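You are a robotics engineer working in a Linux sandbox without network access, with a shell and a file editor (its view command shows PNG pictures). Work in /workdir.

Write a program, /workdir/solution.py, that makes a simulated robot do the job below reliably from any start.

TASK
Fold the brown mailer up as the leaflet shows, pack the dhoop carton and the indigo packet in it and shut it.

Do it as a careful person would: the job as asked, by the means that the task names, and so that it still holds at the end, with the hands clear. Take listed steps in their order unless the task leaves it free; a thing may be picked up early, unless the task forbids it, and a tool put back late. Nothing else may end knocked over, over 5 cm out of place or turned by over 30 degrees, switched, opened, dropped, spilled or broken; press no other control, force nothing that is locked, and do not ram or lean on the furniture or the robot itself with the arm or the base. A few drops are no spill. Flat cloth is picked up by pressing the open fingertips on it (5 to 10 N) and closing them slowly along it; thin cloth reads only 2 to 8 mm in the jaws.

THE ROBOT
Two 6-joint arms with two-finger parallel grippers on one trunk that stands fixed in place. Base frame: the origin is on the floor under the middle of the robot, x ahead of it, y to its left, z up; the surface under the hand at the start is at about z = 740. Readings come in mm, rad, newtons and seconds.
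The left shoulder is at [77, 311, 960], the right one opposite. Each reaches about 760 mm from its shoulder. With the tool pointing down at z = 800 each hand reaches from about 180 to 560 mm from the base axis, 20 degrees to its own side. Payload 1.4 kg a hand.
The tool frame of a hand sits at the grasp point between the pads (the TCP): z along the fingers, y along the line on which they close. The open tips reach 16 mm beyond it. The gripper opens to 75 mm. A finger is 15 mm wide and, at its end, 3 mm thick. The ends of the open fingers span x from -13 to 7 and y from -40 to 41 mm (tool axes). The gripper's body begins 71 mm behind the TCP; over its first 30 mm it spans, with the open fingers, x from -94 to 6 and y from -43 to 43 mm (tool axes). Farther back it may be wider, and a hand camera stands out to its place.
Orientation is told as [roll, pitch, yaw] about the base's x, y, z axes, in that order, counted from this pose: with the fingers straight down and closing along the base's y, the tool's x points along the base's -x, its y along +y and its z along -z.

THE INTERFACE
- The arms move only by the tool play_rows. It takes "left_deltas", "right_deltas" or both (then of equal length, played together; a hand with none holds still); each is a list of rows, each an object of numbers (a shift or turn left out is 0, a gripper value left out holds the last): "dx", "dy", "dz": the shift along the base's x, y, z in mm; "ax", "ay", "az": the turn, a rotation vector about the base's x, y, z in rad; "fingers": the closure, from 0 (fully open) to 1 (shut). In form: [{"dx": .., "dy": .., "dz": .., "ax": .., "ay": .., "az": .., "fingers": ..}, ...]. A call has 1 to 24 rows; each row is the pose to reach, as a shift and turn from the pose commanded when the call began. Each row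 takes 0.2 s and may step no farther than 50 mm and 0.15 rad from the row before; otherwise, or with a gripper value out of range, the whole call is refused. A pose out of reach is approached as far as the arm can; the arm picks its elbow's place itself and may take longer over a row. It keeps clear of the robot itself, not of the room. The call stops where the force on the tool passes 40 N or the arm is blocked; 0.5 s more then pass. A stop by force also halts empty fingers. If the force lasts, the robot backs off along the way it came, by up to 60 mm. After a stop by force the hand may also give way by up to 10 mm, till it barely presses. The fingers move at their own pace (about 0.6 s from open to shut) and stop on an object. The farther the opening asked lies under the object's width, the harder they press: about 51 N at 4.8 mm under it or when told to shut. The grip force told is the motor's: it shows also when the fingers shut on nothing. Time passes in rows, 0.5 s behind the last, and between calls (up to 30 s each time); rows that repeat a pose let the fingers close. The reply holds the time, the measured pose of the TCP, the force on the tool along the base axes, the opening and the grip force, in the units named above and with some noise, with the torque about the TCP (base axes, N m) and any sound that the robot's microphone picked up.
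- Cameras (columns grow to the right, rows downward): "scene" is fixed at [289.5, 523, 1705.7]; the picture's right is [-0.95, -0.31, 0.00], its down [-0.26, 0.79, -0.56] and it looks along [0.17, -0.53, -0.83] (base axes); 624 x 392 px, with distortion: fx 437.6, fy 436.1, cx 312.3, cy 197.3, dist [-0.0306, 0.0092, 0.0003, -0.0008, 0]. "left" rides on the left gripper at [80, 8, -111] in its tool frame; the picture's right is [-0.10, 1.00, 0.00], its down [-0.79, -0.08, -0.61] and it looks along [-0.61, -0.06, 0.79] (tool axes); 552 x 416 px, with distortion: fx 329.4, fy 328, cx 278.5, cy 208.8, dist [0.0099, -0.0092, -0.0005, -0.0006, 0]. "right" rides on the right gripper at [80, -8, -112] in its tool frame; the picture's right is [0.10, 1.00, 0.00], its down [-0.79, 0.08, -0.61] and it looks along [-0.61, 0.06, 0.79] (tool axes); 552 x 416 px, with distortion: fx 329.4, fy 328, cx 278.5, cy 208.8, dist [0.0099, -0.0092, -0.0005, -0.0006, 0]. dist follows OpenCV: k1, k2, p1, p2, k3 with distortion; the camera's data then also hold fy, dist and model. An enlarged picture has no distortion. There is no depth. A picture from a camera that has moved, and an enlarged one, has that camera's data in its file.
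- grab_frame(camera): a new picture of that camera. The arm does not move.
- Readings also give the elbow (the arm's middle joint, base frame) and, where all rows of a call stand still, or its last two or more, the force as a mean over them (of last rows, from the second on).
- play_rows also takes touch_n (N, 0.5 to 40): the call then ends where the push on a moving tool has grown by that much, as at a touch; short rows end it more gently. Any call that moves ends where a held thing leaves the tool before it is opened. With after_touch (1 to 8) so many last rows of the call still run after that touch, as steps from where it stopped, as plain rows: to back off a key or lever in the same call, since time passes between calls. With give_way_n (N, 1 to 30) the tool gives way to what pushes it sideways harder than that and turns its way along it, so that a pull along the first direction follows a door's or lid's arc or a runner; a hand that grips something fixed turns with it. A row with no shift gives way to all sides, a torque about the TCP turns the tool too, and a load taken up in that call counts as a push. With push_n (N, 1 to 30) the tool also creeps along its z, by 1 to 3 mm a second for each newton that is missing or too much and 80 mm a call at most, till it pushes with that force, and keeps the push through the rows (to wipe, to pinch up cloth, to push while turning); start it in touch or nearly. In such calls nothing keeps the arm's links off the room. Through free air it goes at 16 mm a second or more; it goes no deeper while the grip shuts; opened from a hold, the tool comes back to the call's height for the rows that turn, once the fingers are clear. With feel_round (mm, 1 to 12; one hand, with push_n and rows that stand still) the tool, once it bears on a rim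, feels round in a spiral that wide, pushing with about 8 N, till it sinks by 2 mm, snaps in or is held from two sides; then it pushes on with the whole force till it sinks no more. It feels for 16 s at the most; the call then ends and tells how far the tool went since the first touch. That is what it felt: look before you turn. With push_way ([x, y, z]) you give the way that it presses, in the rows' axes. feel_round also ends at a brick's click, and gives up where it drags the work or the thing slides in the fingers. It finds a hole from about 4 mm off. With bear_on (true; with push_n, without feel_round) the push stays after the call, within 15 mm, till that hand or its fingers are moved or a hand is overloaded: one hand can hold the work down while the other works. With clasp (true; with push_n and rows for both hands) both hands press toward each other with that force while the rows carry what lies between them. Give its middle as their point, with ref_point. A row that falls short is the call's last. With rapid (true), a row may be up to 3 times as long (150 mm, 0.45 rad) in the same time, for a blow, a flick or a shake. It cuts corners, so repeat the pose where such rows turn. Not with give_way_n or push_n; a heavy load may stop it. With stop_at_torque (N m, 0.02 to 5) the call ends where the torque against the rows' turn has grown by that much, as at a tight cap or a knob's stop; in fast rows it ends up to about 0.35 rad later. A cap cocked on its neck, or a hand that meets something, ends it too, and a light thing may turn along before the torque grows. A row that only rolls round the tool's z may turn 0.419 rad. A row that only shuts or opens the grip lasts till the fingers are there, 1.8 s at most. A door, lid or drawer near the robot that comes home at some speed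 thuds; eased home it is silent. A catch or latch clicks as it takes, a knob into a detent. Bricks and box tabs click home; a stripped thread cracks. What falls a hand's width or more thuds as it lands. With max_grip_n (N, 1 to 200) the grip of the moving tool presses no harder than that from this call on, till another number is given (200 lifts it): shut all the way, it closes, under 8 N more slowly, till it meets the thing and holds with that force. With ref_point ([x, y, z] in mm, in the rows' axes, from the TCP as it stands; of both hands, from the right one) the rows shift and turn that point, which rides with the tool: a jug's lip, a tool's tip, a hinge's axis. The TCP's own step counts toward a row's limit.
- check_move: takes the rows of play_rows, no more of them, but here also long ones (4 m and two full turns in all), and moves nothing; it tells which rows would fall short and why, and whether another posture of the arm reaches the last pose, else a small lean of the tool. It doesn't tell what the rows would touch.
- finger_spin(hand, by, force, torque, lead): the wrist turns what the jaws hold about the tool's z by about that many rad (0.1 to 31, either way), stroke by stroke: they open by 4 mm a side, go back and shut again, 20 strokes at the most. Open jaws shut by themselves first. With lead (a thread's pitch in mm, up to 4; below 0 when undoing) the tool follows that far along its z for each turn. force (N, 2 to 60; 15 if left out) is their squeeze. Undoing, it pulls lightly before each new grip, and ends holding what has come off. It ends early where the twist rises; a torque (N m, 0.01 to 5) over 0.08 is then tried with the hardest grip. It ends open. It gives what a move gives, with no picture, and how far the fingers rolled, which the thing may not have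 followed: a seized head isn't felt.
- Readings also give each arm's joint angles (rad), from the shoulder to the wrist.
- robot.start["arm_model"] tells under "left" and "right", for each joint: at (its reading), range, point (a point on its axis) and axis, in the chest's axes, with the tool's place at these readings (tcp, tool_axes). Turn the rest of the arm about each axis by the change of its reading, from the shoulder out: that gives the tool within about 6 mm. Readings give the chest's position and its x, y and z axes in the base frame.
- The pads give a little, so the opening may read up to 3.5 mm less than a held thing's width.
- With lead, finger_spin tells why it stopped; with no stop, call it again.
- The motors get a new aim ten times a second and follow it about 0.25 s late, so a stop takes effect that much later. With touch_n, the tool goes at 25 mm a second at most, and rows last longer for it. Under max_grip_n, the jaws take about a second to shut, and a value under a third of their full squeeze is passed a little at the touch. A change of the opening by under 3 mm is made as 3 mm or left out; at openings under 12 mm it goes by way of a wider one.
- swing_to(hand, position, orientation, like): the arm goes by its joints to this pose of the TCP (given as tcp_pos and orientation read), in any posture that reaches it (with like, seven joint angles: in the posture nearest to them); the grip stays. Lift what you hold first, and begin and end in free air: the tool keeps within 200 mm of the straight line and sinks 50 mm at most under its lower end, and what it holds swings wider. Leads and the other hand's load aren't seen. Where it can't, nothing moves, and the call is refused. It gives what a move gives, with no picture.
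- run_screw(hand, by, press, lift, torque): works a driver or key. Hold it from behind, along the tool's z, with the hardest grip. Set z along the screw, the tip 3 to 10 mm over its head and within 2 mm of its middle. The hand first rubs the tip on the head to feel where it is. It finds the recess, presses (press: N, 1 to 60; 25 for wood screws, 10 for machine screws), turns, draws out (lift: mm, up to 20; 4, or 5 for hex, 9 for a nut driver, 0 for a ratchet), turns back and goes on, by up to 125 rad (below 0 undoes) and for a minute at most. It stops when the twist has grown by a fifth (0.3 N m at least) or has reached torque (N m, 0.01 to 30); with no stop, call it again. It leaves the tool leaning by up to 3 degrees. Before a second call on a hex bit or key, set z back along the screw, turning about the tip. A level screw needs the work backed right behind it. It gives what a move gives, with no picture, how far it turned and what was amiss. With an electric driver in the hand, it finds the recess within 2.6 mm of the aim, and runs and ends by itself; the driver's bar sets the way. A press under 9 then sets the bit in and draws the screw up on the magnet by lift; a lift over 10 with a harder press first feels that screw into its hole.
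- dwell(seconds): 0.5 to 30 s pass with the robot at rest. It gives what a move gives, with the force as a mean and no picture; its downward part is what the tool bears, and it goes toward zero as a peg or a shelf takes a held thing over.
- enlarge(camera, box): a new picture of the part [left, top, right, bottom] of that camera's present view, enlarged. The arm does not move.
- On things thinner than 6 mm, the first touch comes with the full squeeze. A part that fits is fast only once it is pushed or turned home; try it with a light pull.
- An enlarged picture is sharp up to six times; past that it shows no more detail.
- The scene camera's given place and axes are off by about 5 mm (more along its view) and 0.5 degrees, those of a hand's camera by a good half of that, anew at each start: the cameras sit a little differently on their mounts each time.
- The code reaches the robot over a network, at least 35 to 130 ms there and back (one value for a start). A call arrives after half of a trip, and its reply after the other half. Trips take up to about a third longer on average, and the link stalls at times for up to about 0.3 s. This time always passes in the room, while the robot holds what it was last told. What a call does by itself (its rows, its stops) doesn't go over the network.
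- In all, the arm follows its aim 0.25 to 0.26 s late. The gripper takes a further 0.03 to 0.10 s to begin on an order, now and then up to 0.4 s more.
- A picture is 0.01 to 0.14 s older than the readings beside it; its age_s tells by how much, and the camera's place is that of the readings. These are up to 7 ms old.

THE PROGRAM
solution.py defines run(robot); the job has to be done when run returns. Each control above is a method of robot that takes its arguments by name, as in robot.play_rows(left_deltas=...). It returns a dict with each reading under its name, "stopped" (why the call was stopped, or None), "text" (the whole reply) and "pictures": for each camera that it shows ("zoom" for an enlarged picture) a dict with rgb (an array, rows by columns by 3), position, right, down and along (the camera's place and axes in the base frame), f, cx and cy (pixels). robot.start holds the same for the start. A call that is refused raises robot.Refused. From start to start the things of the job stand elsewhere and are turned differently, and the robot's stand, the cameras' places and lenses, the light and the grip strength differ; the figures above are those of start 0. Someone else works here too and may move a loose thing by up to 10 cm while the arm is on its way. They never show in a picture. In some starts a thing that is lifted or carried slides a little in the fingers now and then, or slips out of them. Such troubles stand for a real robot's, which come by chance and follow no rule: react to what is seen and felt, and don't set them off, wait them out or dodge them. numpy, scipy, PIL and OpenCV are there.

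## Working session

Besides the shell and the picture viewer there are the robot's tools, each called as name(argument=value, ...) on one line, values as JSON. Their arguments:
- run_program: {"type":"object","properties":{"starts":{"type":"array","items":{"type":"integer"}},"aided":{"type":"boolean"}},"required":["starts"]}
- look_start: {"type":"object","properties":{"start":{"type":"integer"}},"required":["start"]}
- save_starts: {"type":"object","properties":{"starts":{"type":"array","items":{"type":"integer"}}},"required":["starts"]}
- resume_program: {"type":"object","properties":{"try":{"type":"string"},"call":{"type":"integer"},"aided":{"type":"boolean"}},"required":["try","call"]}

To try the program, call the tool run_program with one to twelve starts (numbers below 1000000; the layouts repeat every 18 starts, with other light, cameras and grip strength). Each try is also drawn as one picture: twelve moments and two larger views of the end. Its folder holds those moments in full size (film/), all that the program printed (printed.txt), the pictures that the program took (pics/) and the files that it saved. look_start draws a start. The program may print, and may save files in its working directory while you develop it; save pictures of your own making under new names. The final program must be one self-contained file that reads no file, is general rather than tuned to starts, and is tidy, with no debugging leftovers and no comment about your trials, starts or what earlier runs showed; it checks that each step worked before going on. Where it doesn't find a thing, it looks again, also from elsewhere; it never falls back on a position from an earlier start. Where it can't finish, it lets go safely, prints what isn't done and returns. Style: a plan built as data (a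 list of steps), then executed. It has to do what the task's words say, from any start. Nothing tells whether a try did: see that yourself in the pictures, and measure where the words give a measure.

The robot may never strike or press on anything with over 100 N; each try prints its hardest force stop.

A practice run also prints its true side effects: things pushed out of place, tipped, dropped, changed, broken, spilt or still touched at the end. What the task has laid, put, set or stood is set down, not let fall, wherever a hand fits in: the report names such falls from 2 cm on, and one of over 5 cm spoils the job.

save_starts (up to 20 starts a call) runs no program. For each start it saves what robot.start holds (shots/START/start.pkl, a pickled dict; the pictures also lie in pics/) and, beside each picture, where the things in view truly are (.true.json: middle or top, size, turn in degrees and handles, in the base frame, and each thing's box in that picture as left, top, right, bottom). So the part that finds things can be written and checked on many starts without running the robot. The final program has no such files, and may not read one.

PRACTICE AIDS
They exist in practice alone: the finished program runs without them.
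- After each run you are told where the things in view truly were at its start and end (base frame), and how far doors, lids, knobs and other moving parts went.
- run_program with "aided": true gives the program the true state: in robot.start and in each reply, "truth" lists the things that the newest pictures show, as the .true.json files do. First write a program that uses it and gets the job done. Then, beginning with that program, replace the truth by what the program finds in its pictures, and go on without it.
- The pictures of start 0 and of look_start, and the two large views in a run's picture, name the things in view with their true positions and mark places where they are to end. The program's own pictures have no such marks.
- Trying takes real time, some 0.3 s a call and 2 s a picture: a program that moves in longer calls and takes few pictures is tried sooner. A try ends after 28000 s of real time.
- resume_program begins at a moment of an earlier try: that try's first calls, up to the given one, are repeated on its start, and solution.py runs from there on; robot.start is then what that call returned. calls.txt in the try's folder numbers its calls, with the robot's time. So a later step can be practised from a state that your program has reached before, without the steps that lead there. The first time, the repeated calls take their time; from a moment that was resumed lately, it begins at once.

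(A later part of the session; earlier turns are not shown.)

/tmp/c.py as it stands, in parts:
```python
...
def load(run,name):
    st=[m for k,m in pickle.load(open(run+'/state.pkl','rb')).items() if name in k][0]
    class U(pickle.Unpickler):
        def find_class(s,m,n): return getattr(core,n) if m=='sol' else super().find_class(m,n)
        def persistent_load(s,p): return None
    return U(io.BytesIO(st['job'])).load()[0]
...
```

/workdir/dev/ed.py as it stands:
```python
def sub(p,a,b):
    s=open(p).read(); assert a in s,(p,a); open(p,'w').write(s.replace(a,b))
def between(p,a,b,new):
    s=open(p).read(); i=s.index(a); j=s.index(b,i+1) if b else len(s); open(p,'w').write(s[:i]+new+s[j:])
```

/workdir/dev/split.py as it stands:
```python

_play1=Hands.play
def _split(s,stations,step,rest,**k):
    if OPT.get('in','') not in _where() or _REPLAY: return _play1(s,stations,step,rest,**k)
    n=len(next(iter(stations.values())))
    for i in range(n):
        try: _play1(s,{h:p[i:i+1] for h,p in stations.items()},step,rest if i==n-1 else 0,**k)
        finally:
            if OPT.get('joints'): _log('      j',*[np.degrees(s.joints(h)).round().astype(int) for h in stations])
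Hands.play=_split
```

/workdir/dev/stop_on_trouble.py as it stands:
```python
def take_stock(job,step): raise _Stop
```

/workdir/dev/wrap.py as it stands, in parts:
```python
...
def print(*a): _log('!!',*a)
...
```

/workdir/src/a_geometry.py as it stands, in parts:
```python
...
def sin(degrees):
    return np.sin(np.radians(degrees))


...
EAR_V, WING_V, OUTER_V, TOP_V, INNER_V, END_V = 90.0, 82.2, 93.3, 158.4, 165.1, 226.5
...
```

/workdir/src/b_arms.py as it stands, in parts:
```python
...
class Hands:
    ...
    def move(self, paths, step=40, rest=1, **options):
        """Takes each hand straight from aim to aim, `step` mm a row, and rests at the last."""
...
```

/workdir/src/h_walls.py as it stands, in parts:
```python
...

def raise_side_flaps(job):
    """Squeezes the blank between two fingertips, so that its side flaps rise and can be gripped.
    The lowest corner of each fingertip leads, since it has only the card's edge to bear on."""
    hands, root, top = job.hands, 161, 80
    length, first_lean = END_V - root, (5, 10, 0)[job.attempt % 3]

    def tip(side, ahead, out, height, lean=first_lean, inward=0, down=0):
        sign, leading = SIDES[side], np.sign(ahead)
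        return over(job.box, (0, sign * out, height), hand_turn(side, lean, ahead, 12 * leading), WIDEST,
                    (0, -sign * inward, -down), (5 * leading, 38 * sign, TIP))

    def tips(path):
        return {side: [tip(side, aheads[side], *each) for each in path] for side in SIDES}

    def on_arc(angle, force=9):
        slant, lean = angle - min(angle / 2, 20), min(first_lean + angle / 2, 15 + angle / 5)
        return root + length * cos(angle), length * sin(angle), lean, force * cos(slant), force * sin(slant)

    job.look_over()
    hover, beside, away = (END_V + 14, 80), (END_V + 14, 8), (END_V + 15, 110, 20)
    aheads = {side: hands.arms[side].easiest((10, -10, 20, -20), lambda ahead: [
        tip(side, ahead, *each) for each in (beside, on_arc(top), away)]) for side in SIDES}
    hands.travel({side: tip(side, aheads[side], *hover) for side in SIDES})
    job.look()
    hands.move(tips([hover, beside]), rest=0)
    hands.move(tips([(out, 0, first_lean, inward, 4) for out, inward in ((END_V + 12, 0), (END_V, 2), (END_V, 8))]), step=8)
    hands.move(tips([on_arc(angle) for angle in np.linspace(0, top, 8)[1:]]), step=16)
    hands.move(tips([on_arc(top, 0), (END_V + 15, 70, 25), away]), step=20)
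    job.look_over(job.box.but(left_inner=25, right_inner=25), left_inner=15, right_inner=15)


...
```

resume_program(try="runs/103_start40", call=65, aided=true)

```text
start 40: the program ran to its end; ended at 139 s after 60 calls; force stops 0; side effects: none; picture: runs/105_start40/film.png
truly, at the start (base frame, mm): brown mailer middle [353.0, 71.0, 741.0], turned -109.0 degrees; dhoop carton middle [475.0, 373.0, 749.0], turned -53.0 degrees; brown mailer inside top [357.0, 70.0, 743.0], turned -109.0 degrees; indigo packet middle [353.0, -294.0, 751.0], turned -130.0 degrees; brown mailer left outer wall middle [394.0, 190.0, 741.0], turned to -0.0 degrees (shut 90.0, open 0.0); brown mailer left front ear middle [308.0, 208.0, 741.0], turned to -0.0 degrees (shut 90.0, open 0.0); brown mailer left wall top middle [406.0, 224.0, 741.0], turned to 0.0 degrees (shut 90.0, open 0.0); brown mailer left inner wall middle [417.0, 258.0, 741.0], turned to 0.0 degrees (shut 90.0, open 0.0); brown mailer front wall middle [269.0, 100.0, 741.0], turned to 0.0 degrees (shut 90.0, open 0.0); brown mailer right wall top middle [301.0, -82.0, 741.0], turned to 0.0 degrees (shut 90.0, open 0.0); brown mailer right outer wall middle [312.0, -48.0, 741.0], turned to -0.0 degrees (shut 90.0, open 0.0); brown mailer right front ear middle [233.0, -9.0, 741.0], turned to -0.0 degrees (shut 90.0, open 0.0); brown mailer right inner wall middle [289.0, -115.0, 741.0], turned to 0.0 degrees (shut 90.0, open 0.0); brown mailer left back ear middle [473.0, 151.0, 741.0], turned to 0.0 degrees (shut 90.0, open 0.0); brown mailer back wall middle [437.0, 42.0, 741.0], turned to -0.0 degrees (shut 90.0, open 0.0); brown mailer right back ear middle [399.0, -66.0, 741.0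], turned to 0.0 degrees (shut 90.0, open 0.0)
truly, at the end (base frame, mm): brown mailer middle [351.0, 71.0, 742.0], turned -111.0 degrees; dhoop carton middle [475.0, 373.0, 749.0], turned -53.0 degrees; brown mailer inside top [355.0, 70.0, 743.0], turned -111.0 degrees; indigo packet middle [407.0, -343.0, 751.0], turned -129.0 degrees; brown mailer right outer wall middle [307.0, -47.0, 742.0], turned to 0.1 degrees (shut 90.0, open 0.0); brown mailer left front ear middle [310.0, 210.0, 742.0], turned to 0.0 degrees (shut 90.0, open 0.0); brown mailer right wall top middle [294.0, -80.0, 742.0], turned to -1.1 degrees (shut 90.0, open 0.0); brown mailer left outer wall middle [395.0, 189.0, 742.0], turned to 0.0 degrees (shut 90.0, open 0.0); brown mailer right inner wall middle [282.0, -112.0, 750.0], turned to 15.5 degrees (shut 90.0, open 0.0); brown mailer right back ear middle [393.0, -67.0, 742.0], turned to 0.0 degrees (shut 90.0, open 0.0); brown mailer front wall middle [268.0, 102.0, 742.0], turned to 0.0 degrees (shut 90.0, open 0.0); brown mailer left inner wall middle [419.0, 252.0, 758.0], turned to 30.7 degrees (shut 90.0, open 0.0); brown mailer left wall top middle [408.0, 223.0, 742.0], turned to -0.2 degrees (shut 90.0, open 0.0); brown mailer right front ear middle [229.0, -6.0, 742.0], turned to 0.0 degrees (shut 90.0, open 0.0); brown mailer back wall middle [435.0, 40.0, 742.0], turned to -0.0 degrees (shut 90.0, open 0.0); brown mailer left back ear middle [474.0, 148.0, 742.0], turned to 0.0 degrees (shut 90.0, open 0.0)
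truly, parts that move: brown mailer left outer wall turns from 90 (shut) to 0 (open) degrees: -0 at the start, -0 to 2.5 on the way, 0 at the end; brown mailer left front ear turns from 90 (shut) to 0 (open) degrees: -0 at the start, -0 to -0 on the way, 0 at the end; brown mailer left wall top turns from 90 (shut) to 0 (open) degrees: 0 at the start, -0.2 to 14.7 on the way, -0.2 at the end; brown mailer left inner wall turns from 90 (shut) to 0 (open) degrees: 0 at the start, 0 to 64.4 on the way, 30.7 at the end; brown mailer front wall turns from 90 (shut) to 0 (open) degrees: 0 at the start, 0 to 0 on the way, 0 at the end; brown mailer right wall top turns from 90 (shut) to 0 (open) degrees: 0 at the start, -1.1 to 14.6 on the way, -1.1 at the end; brown mailer right outer wall turns from 90 (shut) to 0 (open) degrees: -0 at the start, -0 to 2.7 on the way, 0.1 at the end; brown mailer right front ear turns from 90 (shut) to 0 (open) degrees: -0 at the start, -0 to -0 on the way, 0 at the end
```

```bash
cd /workdir; ./sm 105 | sed 's/ w75.0 g[0-9]*//g; s/raise_sid//' | tail -22
```

```text
87  l [10,202,87] e [-2,-2,2] F [-1,0,0] r [12,-204,84] e [0,1,-1] F [0,0,0] | 353,71,-0 y-18.8 p0 r0
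89  l [13,203,16] e [1,-1,3] F [-2,0,2] r [12,-204,15] e [0,0,2] F [-2,0,2] | 353,71,-0 y-18.8 p0 r0
91  l [8,201,6] e [3,0,9] F [-3,1,5] r [9,-206,5] e [0,0,4] F [0,-1,4] | 353,71,-0 y-18.8 p0 r0
93  l [9,196,5] e [11,17,7] F [2,4,4] r [8,-203,4] e [-12,-20,-1] F [-2,-4,5] | 353,71,-0 y-18.8 p-0 r0
95  l [9,191,6] e [28,43,4] F [4,10,4] r [10,-187,6] e [-31,-45,-17] F [0,-6,3] | 355,74,0 y-19.0 p0 r-0
97  l [10,184,17] e [25,41,-11] F [2,9,-2] r [3,-194,17] e [-43,-54,-34] F [-1,-8,-1] | 349,68,0 y-20.3 p-0 r0 lo=2 ro=3
99  l [11,181,35] e [27,39,-10] F [4,7,-1] r [1,-192,34] e [-39,-48,-32] F [1,-4,0] | 349,68,-0 y-20.5 p0 r0 lt=9 li=10 rt=10 ri=10
101  l [10,175,52] e [24,36,-7] F [-5,8,3] r [1,-188,48] e [-34,-42,-31] F [3,-6,0] | 349,68,-0 y-20.5 p0 r-0 lt=15 li=18 rt=14 ri=16
103  l [9,170,62] e [24,34,-6] F [3,7,4] r [1,-184,55] e [-30,-38,-29] F [-3,-8,4] | 349,68,-0 y-20.5 p0 r-0 lt=15 li=28 rt=15 ri=23
105  l [9,163,70] e [21,29,-2] F [6,8,3] r [0,-179,62] e [-25,-34,-23] F [-2,-6,6] | 349,68,-0 y-20.5 p0 r0 lt=12 li=41 rt=14 ri=31
107  l [9,157,75] e [19,25,1] F [4,7,6] r [0,-178,62] e [-21,-32,-20] F [-1,-8,6] | 349,68,-0 y-20.5 p0 r0 lt=9 li=51 rt=12 ri=35
109  l [8,150,78] e [16,20,6] F [2,5,8] r [-1,-179,60] e [-18,-33,-16] F [-4,-10,8] | 349,68,0 y-20.5 p-0 r-0 lt=5 li=63 rt=9 ri=35
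111  l [9,150,83] e [2,8,-2] F [-1,2,3] r [-1,-165,71] e [-16,-19,-13] F [2,-2,2] | 351,73,-0 y-21.0 p0 r0 lt=9 li=64 rt=13 ri=42
113  l [11,208,88] e [1,-1,1] F [3,1,0] r [10,-208,88] e [1,1,1] F [1,1,-1] | 351,71,0 y-20.6 p-0 r0 li=31 ri=16
115  l [9,208,121] e [-1,1,-4] F [-1,0,0] r [8,-208,123] e [-2,0,-1] F [-1,0,-1] | 351,71,0 y-20.6 p-0 r0 li=31 ri=16
117  l [-5,173,139] e [-1,2,-1] F [-8,-1,-1] r [8,-179,142] e [-1,0,0] F [-5,-3,-1] | 351,71,0 y-20.6 p0 r0 li=31 ri=16
119  l [-17,136,157] e [2,0,-2] F [7,1,0] r [7,-150,161] e [-1,0,0] F [-4,-2,-1] | 351,71,0 y-20.6 p0 r0 li=31 ri=16
121  l [-37,103,176] e [0,1,-1] F [-7,1,-3] r [4,-124,179] e [0,-1,1] F [-2,-2,-1] | 351,71,0 y-20.6 p0 r0 li=31 ri=16
123  l [-56,73,194] e [2,1,-1] F [2,1,0] r [0,-98,195] e [0,0,0] F [0,0,-1] | 351,71,0 y-20.6 p0 r0 li=31 ri=16
look 125 e_flaps q0.94 n315 err[0.8 -0.0 0.1] 351,71,0 y-20.6 p0 r0 li=31 ri=16
stopped
end real 59
```

```bash
cd /workdir; python3 - <<'E'
import sys; sys.path.insert(0,'dev')
from ed import *
p='src/h_walls.py'
sub(p,"hands, root, top = job.hands, 161, 80","hands, root, top = job.hands, 161, 74")
sub(p,"slant, lean = angle - min(angle / 2, 20), min(","slant, lean = 0.4 * angle, min(")
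sub(p,"np.linspace(0, top, 8)[1:]]), step=16)","np.linspace(0, top, 8)[1:]]), step=12, rest=3)")
E
./b "runs/103_start40:raise the side" "stop=crease the back" +dev/stop_on_trouble.py; python3 - <<'E'
import pickle,glob
for r in ('103_start37','094_start48','094_start47','094_start35'):
    print(r,[m['calls'] for k,m in pickle.load(open(f'/workdir/runs/{r}/state.pkl','rb')).items() if 'raise the side' in k])
E
```

```text
resume runs/103_start40 65 raise the side flaps
103_start37 [65]
094_start48 [66]
094_start47 [63]
094_start35 [63]
```

resume_program(try="runs/103_start40", call=65, aided=true)

```text
start 40: the program ran to its end; ended at 141 s after 22 calls; force stops 0; side effects: none; picture: runs/106_start40/film.png
truly, at the start (base frame, mm): brown mailer middle [353.0, 71.0, 741.0], turned -109.0 degrees; dhoop carton middle [475.0, 373.0, 749.0], turned -53.0 degrees; brown mailer inside top [357.0, 70.0, 743.0], turned -109.0 degrees; indigo packet middle [353.0, -294.0, 751.0], turned -130.0 degrees; brown mailer left outer wall middle [394.0, 190.0, 741.0], turned to -0.0 degrees (shut 90.0, open 0.0); brown mailer left front ear middle [308.0, 208.0, 741.0], turned to -0.0 degrees (shut 90.0, open 0.0); brown mailer left wall top middle [406.0, 224.0, 741.0], turned to 0.0 degrees (shut 90.0, open 0.0); brown mailer left inner wall middle [417.0, 258.0, 741.0], turned to 0.0 degrees (shut 90.0, open 0.0); brown mailer front wall middle [269.0, 100.0, 741.0], turned to 0.0 degrees (shut 90.0, open 0.0); brown mailer right wall top middle [301.0, -82.0, 741.0], turned to 0.0 degrees (shut 90.0, open 0.0); brown mailer right outer wall middle [312.0, -48.0, 741.0], turned to -0.0 degrees (shut 90.0, open 0.0); brown mailer right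 front ear middle [233.0, -9.0, 741.0], turned to -0.0 degrees (shut 90.0, open 0.0); brown mailer right inner wall middle [289.0, -115.0, 741.0], turned to 0.0 degrees (shut 90.0, open 0.0); brown mailer left back ear middle [473.0, 151.0, 741.0], turned to 0.0 degrees (shut 90.0, open 0.0); brown mailer back wall middle [437.0, 42.0, 741.0], turned to -0.0 degrees (shut 90.0, open 0.0); brown mailer right back ear middle [399.0, -66.0, 741.0], turned to 0.0 degrees (shut 90.0, open 0.0)
truly, at the end (base frame, mm): brown mailer middle [339.0, 1.0, 742.0], turned -90.0 degrees; dhoop carton middle [475.0, 373.0, 749.0], turned -53.0 degrees; brown mailer inside top [343.0, 1.0, 743.0], turned -90.0 degrees; indigo packet middle [407.0, -343.0, 751.0], turned -129.0 degrees; brown mailer left outer wall middle [340.0, 127.0, 742.0], turned to 0.8 degrees (shut 90.0, open 0.0); brown mailer right outer wall middle [338.0, -125.0, 742.0], turned to 0.7 degrees (shut 90.0, open 0.0); brown mailer left inner wall middle [340.0, 193.0, 761.0], turned to 31.7 degrees (shut 90.0, open 0.0); brown mailer right inner wall middle [337.0, -191.0, 759.0], turned to 29.5 degrees (shut 90.0, open 0.0); brown mailer left front ear middle [252.0, 117.0, 742.0], turned to 0.6 degrees (shut 90.0, open 0.0); brown mailer right front ear middle [250.0, -113.0, 742.0], turned to 0.0 degrees (shut 90.0, open 0.0); brown mailer left wall top middle [340.0, 163.0, 743.0], turned to 1.3 degrees (shut 90.0, open 0.0); brown mailer right wall top middle [338.0, -160.0, 743.0], turned to 1.3 degrees (shut 90.0, open 0.0); brown mailer front wall middle [250.0, 2.0, 742.0], turned to 0.2 degrees (shut 90.0, open 0.0); brown mailer left back ear middle [427.0, 116.0, 742.0], turned to 0.2 degrees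 (shut 90.0, open 0.0); brown mailer right back ear middle [426.0, -114.0, 742.0], turned to 0.0 degrees (shut 90.0, open 0.0); brown mailer back wall middle [428.0, 1.0, 742.0], turned to -0.1 degrees (shut 90.0, open 0.0)
truly, parts that move: brown mailer left outer wall turns from 90 (shut) to 0 (open) degrees: -0 at the start, -0 to 0.8 on the way, 0.8 at the end; brown mailer left front ear turns from 90 (shut) to 0 (open) degrees: -0 at the start, -0 to 0.6 on the way, 0.6 at the end; brown mailer left wall top turns from 90 (shut) to 0 (open) degrees: 0 at the start, -0.4 to 7 on the way, 1.3 at the end; brown mailer left inner wall turns from 90 (shut) to 0 (open) degrees: 0 at the start, 0 to 59 on the way, 31.7 at the end; brown mailer front wall turns from 90 (shut) to 0 (open) degrees: 0 at the start, 0 to 0.2 on the way, 0.2 at the end; brown mailer right wall top turns from 90 (shut) to 0 (open) degrees: 0 at the start, -1 to 8.1 on the way, 1.3 at the end; brown mailer right outer wall turns from 90 (shut) to 0 (open) degrees: -0 at the start, -0 to 2.4 on the way, 0.7 at the end; brown mailer right front ear turns from 90 (shut) to 0 (open) degrees: -0 at the start, -0 to -0 on the way, 0 at the end
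```

```bash
cd /workdir; ./short_log 106 | tail -5 | cut -c1-200; ./b "runs/103_start37:raise the side" "stop=crease the back" +dev/stop_on_trouble.py
```

```text
 look 78 raise_side_flaps q0.92 err[0.4 0.5 0.2] 343,34,0 y-17.3 li=32 ri=29
== bring the blank to the work place call 78 t=126 real 23
 look 87 bring_to_place q0.87 err[0.5 -0.5 0.1] 339,1,0 y-0.5 li=32(+6) ri=30(+5)
stopped
end real 46
resume runs/103_start37 65 raise the side flaps
```

resume_program(try="runs/103_start37", call=65, aided=true)

```text
start 37: the program ran to its end; ended at 130 s after 13 calls; force stops 0; side effects: none; picture: runs/107_start37/film.png
truly, at the start (base frame, mm): brown mailer middle [332.0, 98.0, 741.0], turned -103.0 degrees; dhoop carton middle [603.0, 239.0, 749.0], turned 90.0 degrees; brown mailer inside top [336.0, 97.0, 743.0], turned -103.0 degrees; indigo packet middle [561.0, -287.0, 751.0], turned -27.0 degrees; yellow t-shirt middle [444.0, -760.0, 742.0], its own corners (two of the hem, then the upper outer ends) [[239.0, -911.0, 742.0], [240.0, -610.0, 743.0], [546.0, -530.0, 743.0], [546.0, -991.0, 743.0]], the middle of its top edge [625.0, -760.0, 742.0], 100% lying open; brown mailer left inner wall middle [377.0, 290.0, 741.0], turned to 0.0 degrees (shut 90.0, open 0.0); brown mailer left wall top middle [369.0, 256.0, 741.0], turned to 0.0 degrees (shut 90.0, open 0.0); brown mailer left front ear middle [273.0, 231.0, 741.0], turned to -0.0 degrees (shut 90.0, open 0.0); brown mailer left outer wall middle [361.0, 221.0, 741.0], turned to -0.0 degrees (shut 90.0, open 0.0); brown mailer left back ear middle [444.0, 190.0, 741.0], turned to 0.0 degrees (shut 90.0, open 0.0)
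truly, at the end (base frame, mm): brown mailer middle [323.0, 18.0, 742.0], turned -92.0 degrees; dhoop carton middle [525.0, 301.0, 749.0], turned 90.0 degrees; brown mailer inside top [327.0, 18.0, 743.0], turned -92.0 degrees; indigo packet middle [561.0, -287.0, 751.0], turned -27.0 degrees; brown mailer left inner wall middle [331.0, 208.0, 763.0], turned to 38.5 degrees (shut 90.0, open 0.0); brown mailer left wall top middle [330.0, 180.0, 742.0], turned to 0.3 degrees (shut 90.0, open 0.0); brown mailer left outer wall middle [328.0, 144.0, 742.0], turned to 0.6 degrees (shut 90.0, open 0.0); brown mailer front wall middle [235.0, 22.0, 742.0], turned to 0.0 degrees (shut 90.0, open 0.0); brown mailer left front ear middle [240.0, 136.0, 742.0], turned to 0.0 degrees (shut 90.0, open 0.0); brown mailer right outer wall middle [319.0, -108.0, 742.0], turned to 0.2 degrees (shut 90.0, open 0.0); brown mailer back wall middle [413.0, 15.0, 742.0], turned to -0.0 degrees (shut 90.0, open 0.0); brown mailer right front ear middle [231.0, -93.0, 742.0], turned to 0.0 degrees (shut 90.0, open 0.0); brown mailer left back ear middle [416.0, 130.0, 742.0], turned to 0.0 degrees (shut 90.0, open 0.0); brown mailer right wall top middle [317.0, -144.0, 742.0], turned to -0.8 degrees (shut 90.0, open 0.0); brown mailer right back ear middle [407.0, -100.0, 742.0], turned to 0.0 degrees (shut 90.0, open 0.0); brown mailer right inner wall middle [316.0, -173.0, 760.0], turned to 36.2 degrees (shut 90.0, open 0.0)
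truly, parts that move: brown mailer left inner wall turns from 90 (shut) to 0 (open) degrees: 0 at the start, 0 to 38.5 on the way, 38.5 at the end; brown mailer left wall top turns from 90 (shut) to 0 (open) degrees: 0 at the start, 0 to 0.3 on the way, 0.3 at the end; brown mailer left front ear turns from 90 (shut) to 0 (open) degrees: -0 at the start, -0 to -0 on the way, 0 at the end; brown mailer left outer wall turns from 90 (shut) to 0 (open) degrees: -0 at the start, -0 to 0.6 on the way, 0.6 at the end; brown mailer left back ear turns from 90 (shut) to 0 (open) degrees: 0 at the start, 0 to 0 on the way, 0 at the end; brown mailer back wall turns from 90 (shut) to 0 (open) degrees: -0 at the start, -0 to -0 on the way, -0 at the end; brown mailer front wall turns from 90 (shut) to 0 (open) degrees: 0 at the start, 0 to 0 on the way, 0 at the end; brown mailer right outer wall turns from 90 (shut) to 0 (open) degrees: -0 at the start, -0 to 0.2 on the way, 0.2 at the end
```

```bash
cd /workdir; ./short_log 107 | tail -5 | cut -c1-200
```

```text
 look 71 raise_side_flaps q0.88 err[-0.2 0.6 0.0] 332,98,-0 y-13.4 
 look 78 raise_side_flaps q0.92 err[-1.4 2.7 -0.1] 324,18,0 y-2.3 li=38 ri=36
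== bring the blank to the work place call 78 t=129 real 24
stopped
end real 24
```

```bash
cd /workdir; ./ev 106 72 75; ./ev 107 72 75; ./b "runs/103_start37:raise the side" spy=2 moves=1 in=raise_side "stop=bring the blank" +dev/split.py +dev/stop_on_trouble.py
```

```text
72 t113.5 l [430,262,771] F[-2,-1,2] w75.0 g0 r [300,-125,771] F[0,-1,1] w75.0 g0 
73 t117.1 l [424,252,760] F[4,10,4] w75.0 g0 r [303,-108,761] F[-3,-8,2] w75.0 g0 
74 t120.5 l [394,187,843] F[-2,0,1] w75.0 g0 r [323,-56,849] F[0,0,0] w75.0 g0 
75 t122.9 l [431,270,876] F[8,1,1] w75.0 g0 r [292,-133,876] F[0,0,0] w75.0 g0 
72 t118.0 l [390,296,771] F[1,0,2] w74.7 g0 r [294,-102,772] F[-1,-2,2] w75.1 g0 
73 t121.4 l [385,283,760] F[4,10,4] w75.1 g1 r [298,-87,763] F[-2,-9,4] w75.1 g0 
74 t124.8 l [361,222,840] F[0,1,1] w74.7 g0 r [311,-32,853] F[-1,-2,1] w75.1 g0 
75 t127.2 l [388,304,875] F[-1,0,-1] w74.7 g0 r [290,-110,878] F[-1,0,-1] w75.1 g0 
resume runs/103_start37 65 raise the side flaps
```

resume_program(try="runs/103_start37", call=65, aided=true)

```text
start 37: the program ran to its end; ended at 145 s after 60 calls; force stops 0; side effects: none; picture: runs/108_start37/film.png
truly, at the start (base frame, mm): brown mailer middle [332.0, 98.0, 741.0], turned -103.0 degrees; dhoop carton middle [603.0, 239.0, 749.0], turned 90.0 degrees; brown mailer inside top [336.0, 97.0, 743.0], turned -103.0 degrees; indigo packet middle [561.0, -287.0, 751.0], turned -27.0 degrees; yellow t-shirt middle [444.0, -760.0, 742.0], its own corners (two of the hem, then the upper outer ends) [[239.0, -911.0, 742.0], [240.0, -610.0, 743.0], [546.0, -530.0, 743.0], [546.0, -991.0, 743.0]], the middle of its top edge [625.0, -760.0, 742.0], 100% lying open; brown mailer left inner wall middle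 [377.0, 290.0, 741.0], turned to 0.0 degrees (shut 90.0, open 0.0); brown mailer left wall top middle [369.0, 256.0, 741.0], turned to 0.0 degrees (shut 90.0, open 0.0); brown mailer left front ear middle [273.0, 231.0, 741.0], turned to -0.0 degrees (shut 90.0, open 0.0); brown mailer left outer wall middle [361.0, 221.0, 741.0], turned to -0.0 degrees (shut 90.0, open 0.0); brown mailer left back ear middle [444.0, 190.0, 741.0], turned to 0.0 degrees (shut 90.0, open 0.0)
truly, at the end (base frame, mm): brown mailer middle [330.0, 36.0, 742.0], turned -96.0 degrees; dhoop carton middle [525.0, 301.0, 749.0], turned 90.0 degrees; brown mailer inside top [334.0, 36.0, 743.0], turned -96.0 degrees; indigo packet middle [561.0, -287.0, 751.0], turned -27.0 degrees; brown mailer left inner wall middle [351.0, 224.0, 764.0], turned to 41.8 degrees (shut 90.0, open 0.0); brown mailer left wall top middle [348.0, 197.0, 742.0], turned to 0.5 degrees (shut 90.0, open 0.0); brown mailer left outer wall middle [344.0, 161.0, 742.0], turned to 0.3 degrees (shut 90.0, open 0.0); brown mailer left front ear middle [256.0, 160.0, 742.0], turned to 0.0 degrees (shut 90.0, open 0.0); brown mailer front wall middle [242.0, 46.0, 742.0], turned to 0.0 degrees (shut 90.0, open 0.0); brown mailer right outer wall middle [317.0, -89.0, 742.0], turned to 0.0 degrees (shut 90.0, open 0.0); brown mailer right front ear middle [231.0, -69.0, 742.0], turned to 0.0 degrees (shut 90.0, open 0.0); brown mailer back wall middle [419.0, 27.0, 742.0], turned to -0.0 degrees (shut 90.0, open 0.0); brown mailer right inner wall middle [310.0, -153.0, 761.0], turned to 38.8 degrees (shut 90.0, open 0.0); brown mailer right wall top middle [313.0, -125.0, 742.0], turned to -0.6 degrees (shut 90.0, open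 0.0); brown mailer left back ear middle [430.0, 141.0, 742.0], turned to 0.0 degrees (shut 90.0, open 0.0); brown mailer right back ear middle [405.0, -88.0, 742.0], turned to 0.0 degrees (shut 90.0, open 0.0)
truly, parts that move: brown mailer left inner wall turns from 90 (shut) to 0 (open) degrees: 0 at the start, 0 to 86.3 on the way, 41.8 at the end; brown mailer left wall top turns from 90 (shut) to 0 (open) degrees: 0 at the start, 0 to 14.6 on the way, 0.5 at the end; brown mailer left front ear turns from 90 (shut) to 0 (open) degrees: -0 at the start, -0 to -0 on the way, 0 at the end; brown mailer left outer wall turns from 90 (shut) to 0 (open) degrees: -0 at the start, -0 to 2.8 on the way, 0.3 at the end; brown mailer left back ear turns from 90 (shut) to 0 (open) degrees: 0 at the start, 0 to 0 on the way, 0 at the end; brown mailer right inner wall turns from 90 (shut) to 0 (open) degrees: 0 at the start, 0 to 80.9 on the way, 38.8 at the end; brown mailer front wall turns from 90 (shut) to 0 (open) degrees: 0 at the start, 0 to 0 on the way, 0 at the end; brown mailer right wall top turns from 90 (shut) to 0 (open) degrees: 0 at the start, -0.6 to 14.6 on the way, -0.6 at the end
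```

```bash
cd /workdir; ./sm 108 89 116 | sed 's/ w75.0 g[0-9]*//g; s/raise_sid//' | tail -22
```

```text
89  l [13,205,16] e [1,0,3] F [-4,-1,3] w74.7 g0 r [11,-203,16] e [-1,2,2] F [0,-1,2] w75.1 g0 | 332,98,-0 y-13.4 p-0 r0
91  l [9,202,6] e [3,1,6] F [0,0,6] w74.7 g0 r [9,-205,5] e [1,1,5] F [-1,-2,6] w75.1 g0 | 332,98,-0 y-13.4 p0 r0
93  l [10,197,5] e [10,18,5] F [2,5,4] w75.1 g1 r [8,-203,4] e [-10,-20,-1] F [-1,-6,4] w75.1 g0 | 332,98,-0 y-13.4 p-0 r0
95  l [10,191,6] e [23,42,2] F [1,10,5] w75.1 g1 r [10,-187,7] e [-26,-47,-17] F [-2,-9,4] w75.1 g0 | 333,101,0 y-13.3 p0 r-0
97  l [12,185,19] e [23,41,-8] F [-1,8,0] w75.1 g1 r [3,-193,18] e [-36,-56,-33] F [3,-5,-2] w75.1 g0 | 330,95,-0 y-14.9 p-0 r0 lo=3 ro=3
99  l [12,182,36] e [24,39,-8] F [3,9,-1] w75.1 g0 r [2,-191,32] e [-33,-50,-33] F [0,-6,-2] w75.1 g0 | 330,95,-0 y-14.9 p0 r-0 lt=10 li=10 rt=9 ri=9
101  l [12,177,52] e [23,36,-7] F [-1,7,2] w75.1 g1 r [2,-187,47] e [-29,-44,-31] F [0,-9,2] w75.1 g0 | 330,95,-0 y-14.9 p0 r-0 lt=15 li=18 rt=14 ri=15
103  l [11,170,63] e [22,34,-6] F [6,9,2] w75.1 g1 r [2,-180,60] e [-26,-40,-27] F [-1,-7,3] w75.1 g0 | 330,95,-0 y-14.9 p0 r0 lt=14 li=30 rt=15 ri=27
105  l [10,144,83] e [16,15,5] F [-3,3,6] w74.7 g0 r [2,-155,81] e [-19,-21,-14] F [-2,-4,6] w75.1 g0 | 330,95,-0 y-14.9 p-0 r0 lt=8 li=73 rt=9 ri=69
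107  l [6,124,88] e [9,3,3] F [-1,1,3] w74.7 g0 r [11,-132,94] e [-5,-7,-6] F [0,-1,2] w75.1 g0 | 332,94,-0 y-12.6 p0 r-0 lt=10 li=86 ro=4 rt=11 ri=81
109  l [1,115,89] e [4,2,0] F [1,0,0] w74.7 g0 r [12,-123,99] e [-2,-4,-2] F [0,0,0] w75.1 g0 | 330,36,0 y-6.2 p-0 r-0 li=42 ri=39
111  l [5,145,82] e [-4,-2,-1] F [-2,-2,-1] w74.7 g0 r [9,-145,85] e [1,3,2] F [2,1,2] w75.1 g0 | 330,36,0 y-6.2 p-0 r-0 li=42 ri=39
113  l [11,208,88] e [1,-1,0] F [5,0,-1] w74.7 g0 r [10,-207,87] e [1,2,0] F [1,1,-1] w75.1 g0 | 330,36,0 y-6.2 p-0 r-0 li=42 ri=39
115  l [9,208,121] e [-1,1,-4] F [-1,1,-2] w74.7 g0 r [9,-208,122] e [-2,0,-2] F [1,0,-1] w75.1 g0 | 330,36,0 y-6.2 p-0 r-0 li=42 ri=39
```

```bash
cd /workdir; python3 - <<'E'
import sys; sys.path.insert(0,'dev')
from ed import *
p='src/h_walls.py'
sub(p,"hands, root, top = job.hands, 161, 74","hands, root, top = job.hands, 161, 66")
sub(p,"""    def on_arc(angle, force=9):
        slant, lean = 0.4 * angle, min(first_lean + angle / 2, 15 + angle / 5)
""","""    def on_arc(angle, tangential=3):
        slant, lean = 0.4 * angle, min(first_lean + angle / 2, 15 + angle / 5)
        force = min(9, tangential / sin(angle - slant))
""")
sub(p,"hands.move(tips([on_arc(top, 0), (END_V + 15, 70, 25), away]), step=20)","hands.move(tips([on_arc(50, 0), on_arc(30, 0), (END_V + 15, 45, 20), away]), step=20)")
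E
./b "runs/103_start37:raise the side" "stop=bring the blank" +dev/stop_on_trouble.py
```

```text
resume runs/103_start37 65 raise the side flaps
```

resume_program(try="runs/103_start37", call=65, aided=true)

```text
start 37: the program ran to its end; ended at 130 s after 13 calls; force stops 0; side effects: none; picture: runs/109_start37/film.png
truly, at the start (base frame, mm): brown mailer middle [332.0, 98.0, 741.0], turned -103.0 degrees; dhoop carton middle [603.0, 239.0, 749.0], turned 90.0 degrees; brown mailer inside top [336.0, 97.0, 743.0], turned -103.0 degrees; indigo packet middle [561.0, -287.0, 751.0], turned -27.0 degrees; yellow t-shirt middle [444.0, -760.0, 742.0], its own corners (two of the hem, then the upper outer ends) [[239.0, -911.0, 742.0], [240.0, -610.0, 743.0], [546.0, -530.0, 743.0], [546.0, -991.0, 743.0]], the middle of its top edge [625.0, -760.0, 742.0], 100% lying open; brown mailer left inner wall middle [377.0, 290.0, 741.0], turned to 0.0 degrees (shut 90.0, open 0.0); brown mailer left wall top middle [369.0, 256.0, 741.0], turned to 0.0 degrees (shut 90.0, open 0.0); brown mailer left front ear middle [273.0, 231.0, 741.0], turned to -0.0 degrees (shut 90.0, open 0.0); brown mailer left outer wall middle [361.0, 221.0, 741.0], turned to -0.0 degrees (shut 90.0, open 0.0); brown mailer left back ear middle [444.0, 190.0, 741.0], turned to 0.0 degrees (shut 90.0, open 0.0)
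truly, at the end (base frame, mm): brown mailer middle [330.0, 97.0, 742.0], turned -104.0 degrees; dhoop carton middle [525.0, 301.0, 749.0], turned 90.0 degrees; brown mailer inside top [334.0, 96.0, 743.0], turned -104.0 degrees; indigo packet middle [561.0, -287.0, 751.0], turned -27.0 degrees; brown mailer right outer wall middle [299.0, -26.0, 742.0], turned to -0.0 degrees (shut 90.0, open 0.0); brown mailer left front ear middle [273.0, 230.0, 742.0], turned to 0.0 degrees (shut 90.0, open 0.0); brown mailer right wall top middle [290.0, -60.0, 742.0], turned to 1.7 degrees (shut 90.0, open 0.0); brown mailer right inner wall middle [282.0, -92.0, 753.0], turned to 19.9 degrees (shut 90.0, open 0.0); brown mailer left outer wall middle [361.0, 219.0, 742.0], turned to 0.2 degrees (shut 90.0, open 0.0); brown mailer right front ear middle [217.0, 7.0, 742.0], turned to 0.0 degrees (shut 90.0, open 0.0); brown mailer left wall top middle [370.0, 254.0, 742.0], turned to 1.1 degrees (shut 90.0, open 0.0); brown mailer left inner wall middle [378.0, 285.0, 755.0], turned to 22.7 degrees (shut 90.0, open 0.0); brown mailer right back ear middle [387.0, -36.0, 742.0], turned to 0.0 degrees (shut 90.0, open 0.0); brown mailer front wall middle [244.0, 118.0, 742.0], turned to 0.0 degrees (shut 90.0, open 0.0); brown mailer left back ear middle [443.0, 187.0, 742.0], turned to 0.0 degrees (shut 90.0, open 0.0); brown mailer back wall middle [417.0, 75.0, 742.0], turned to -0.0 degrees (shut 90.0, open 0.0)
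truly, parts that move: brown mailer left inner wall turns from 90 (shut) to 0 (open) degrees: 0 at the start, 0 to 52 on the way, 22.7 at the end; brown mailer left wall top turns from 90 (shut) to 0 (open) degrees: 0 at the start, 0 to 14.3 on the way, 1.1 at the end; brown mailer left front ear turns from 90 (shut) to 0 (open) degrees: -0 at the start, -0 to -0 on the way, 0 at the end; brown mailer left outer wall turns from 90 (shut) to 0 (open) degrees: -0 at the start, -0 to 0.2 on the way, 0.2 at the end; brown mailer left back ear turns from 90 (shut) to 0 (open) degrees: 0 at the start, 0 to 0 on the way, 0 at the end; brown mailer right inner wall turns from 90 (shut) to 0 (open) degrees: 0 at the start, 0 to 48.4 on the way, 19.9 at the end; brown mailer front wall turns from 90 (shut) to 0 (open) degrees: 0 at the start, 0 to 0 on the way, 0 at the end; brown mailer right wall top turns from 90 (shut) to 0 (open) degrees: 0 at the start, 0 to 11.2 on the way, 1.7 at the end
```

```bash
cd /workdir; ./short_log 109 | tail -4 | cut -c1-200; ./b "runs/094_start48:raise the side" "stop=bring the blank" +dev/stop_on_trouble.py
```

```text
 look 71 raise_side_flaps q0.89 err[-0.5 0.8 0.1] 332,98,-0 y-13.4 
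 look 78 raise_side_flaps q0.95 err[-1.2 0.9 0.1] 330,97,0 y-14.3 li=23(+3) rt=2 ri=20(+4)
stopped
end real 25
resume runs/094_start48 66 raise the side flaps
```

resume_program(try="runs/094_start48", call=66, aided=true)

```text
start 48: the program ran to its end; ended at 140 s after 13 calls; force stops 0; side effects: none; picture: runs/110_start48/film.png
truly, at the start (base frame, mm): brown mailer middle [395.0, 157.0, 741.0], turned -59.0 degrees; dhoop carton middle [453.0, 440.0, 749.0], turned -148.0 degrees; brown mailer inside top [398.0, 159.0, 743.0], turned -59.0 degrees; indigo packet middle [617.0, -163.0, 751.0], turned -72.0 degrees; brown mailer left outer wall middle [330.0, 265.0, 741.0], turned to -0.0 degrees (shut 90.0, open 0.0); brown mailer left wall top middle [311.0, 296.0, 741.0], turned to 0.0 degrees (shut 90.0, open 0.0); brown mailer left front ear middle [260.0, 211.0, 741.0], turned to -0.0 degrees (shut 90.0, open 0.0); brown mailer left inner wall middle [293.0, 326.0, 741.0], turned to 0.0 degrees (shut 90.0, open 0.0); brown mailer left back ear middle [410.0, 301.0, 741.0], turned to 0.0 degrees (shut 90.0, open 0.0); brown mailer front wall middle [319.0, 112.0, 741.0], turned to 0.0 degrees (shut 90.0, open 0.0); brown mailer back wall middle [471.0, 203.0, 741.0], turned to -0.0 degrees (shut 90.0, open 0.0); brown mailer left lid wing middle [491.0, 339.0, 741.0], turned to 0.0 degrees (shut 90.0, open 0.0); brown mailer lid middle [546.0, 249.0, 741.0], turned to -0.0 degrees (shut 90.0, open 0.0); brown mailer right front ear middle [379.0, 14.0, 741.0], turned to -0.0 degrees (shut 90.0, open 0.0); brown mailer right outer wall middle [460.0, 49.0, 741.0], turned to -0.0 degrees (shut 90.0, open 0.0); brown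 mailer right back ear middle [529.0, 104.0, 741.0], turned to 0.0 degrees (shut 90.0, open 0.0)
truly, at the end (base frame, mm): brown mailer middle [394.0, 156.0, 742.0], turned -59.0 degrees; dhoop carton middle [453.0, 440.0, 749.0], turned -148.0 degrees; brown mailer inside top [397.0, 158.0, 743.0], turned -59.0 degrees; indigo packet middle [555.0, -227.0, 751.0], turned -46.0 degrees; brown mailer right front ear middle [379.0, 12.0, 742.0], turned to 0.0 degrees (shut 90.0, open 0.0); brown mailer front wall middle [318.0, 110.0, 742.0], turned to 0.0 degrees (shut 90.0, open 0.0); brown mailer left outer wall middle [328.0, 264.0, 742.0], turned to 0.0 degrees (shut 90.0, open 0.0); brown mailer right outer wall middle [459.0, 48.0, 742.0], turned to 0.1 degrees (shut 90.0, open 0.0); brown mailer left inner wall middle [293.0, 321.0, 756.0], turned to 27.5 degrees (shut 90.0, open 0.0); brown mailer left back ear middle [409.0, 300.0, 742.0], turned to 0.0 degrees (shut 90.0, open 0.0); brown mailer left wall top middle [309.0, 294.0, 742.0], turned to -0.0 degrees (shut 90.0, open 0.0); brown mailer right wall top middle [478.0, 18.0, 742.0], turned to 1.0 degrees (shut 90.0, open 0.0); brown mailer right inner wall middle [494.0, -9.0, 757.0], turned to 27.0 degrees (shut 90.0, open 0.0); brown mailer left front ear middle [259.0, 209.0, 742.0], turned to 0.0 degrees (shut 90.0, open 0.0); brown mailer back wall middle [470.0, 203.0, 742.0], turned to -0.0 degrees (shut 90.0, open 0.0); brown mailer left lid wing middle [489.0, 339.0, 742.0], turned to 0.0 degrees (shut 90.0, open 0.0)
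truly, parts that move: brown mailer left outer wall turns from 90 (shut) to 0 (open) degrees: -0 at the start, -0 to -0 on the way, 0 at the end; brown mailer left wall top turns from 90 (shut) to 0 (open) degrees: 0 at the start, 0 to 12.6 on the way, -0 at the end; brown mailer left front ear turns from 90 (shut) to 0 (open) degrees: -0 at the start, -0 to -0 on the way, 0 at the end; brown mailer left inner wall turns from 90 (shut) to 0 (open) degrees: 0 at the start, 0 to 59.8 on the way, 27.5 at the end; brown mailer left back ear turns from 90 (shut) to 0 (open) degrees: 0 at the start, 0 to 0 on the way, 0 at the end; brown mailer front wall turns from 90 (shut) to 0 (open) degrees: 0 at the start, 0 to 0 on the way, 0 at the end; brown mailer back wall turns from 90 (shut) to 0 (open) degrees: -0 at the start, -0 to -0 on the way, -0 at the end; brown mailer left lid wing turns from 90 (shut) to 0 (open) degrees: 0 at the start, 0 to 0 on the way, 0 at the end
```

```bash
cd /workdir; ./short_log 110 | tail -5 | cut -c1-200
```

```text
 look 69 raise_side_flaps q0.95 err[-0.3 1.1 0.1] 394,157,-0 y31.1 
 look 72 raise_side_flaps q0.89 err[-0.2 0.6 0.2] 395,157,-0 y31.1 
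 look 79 raise_side_flaps q0.50 err[-1.7 1.3 -0.0] 394,156,0 y31.4 li=28(+4) ri=27(+4)
stopped
end real 26
```

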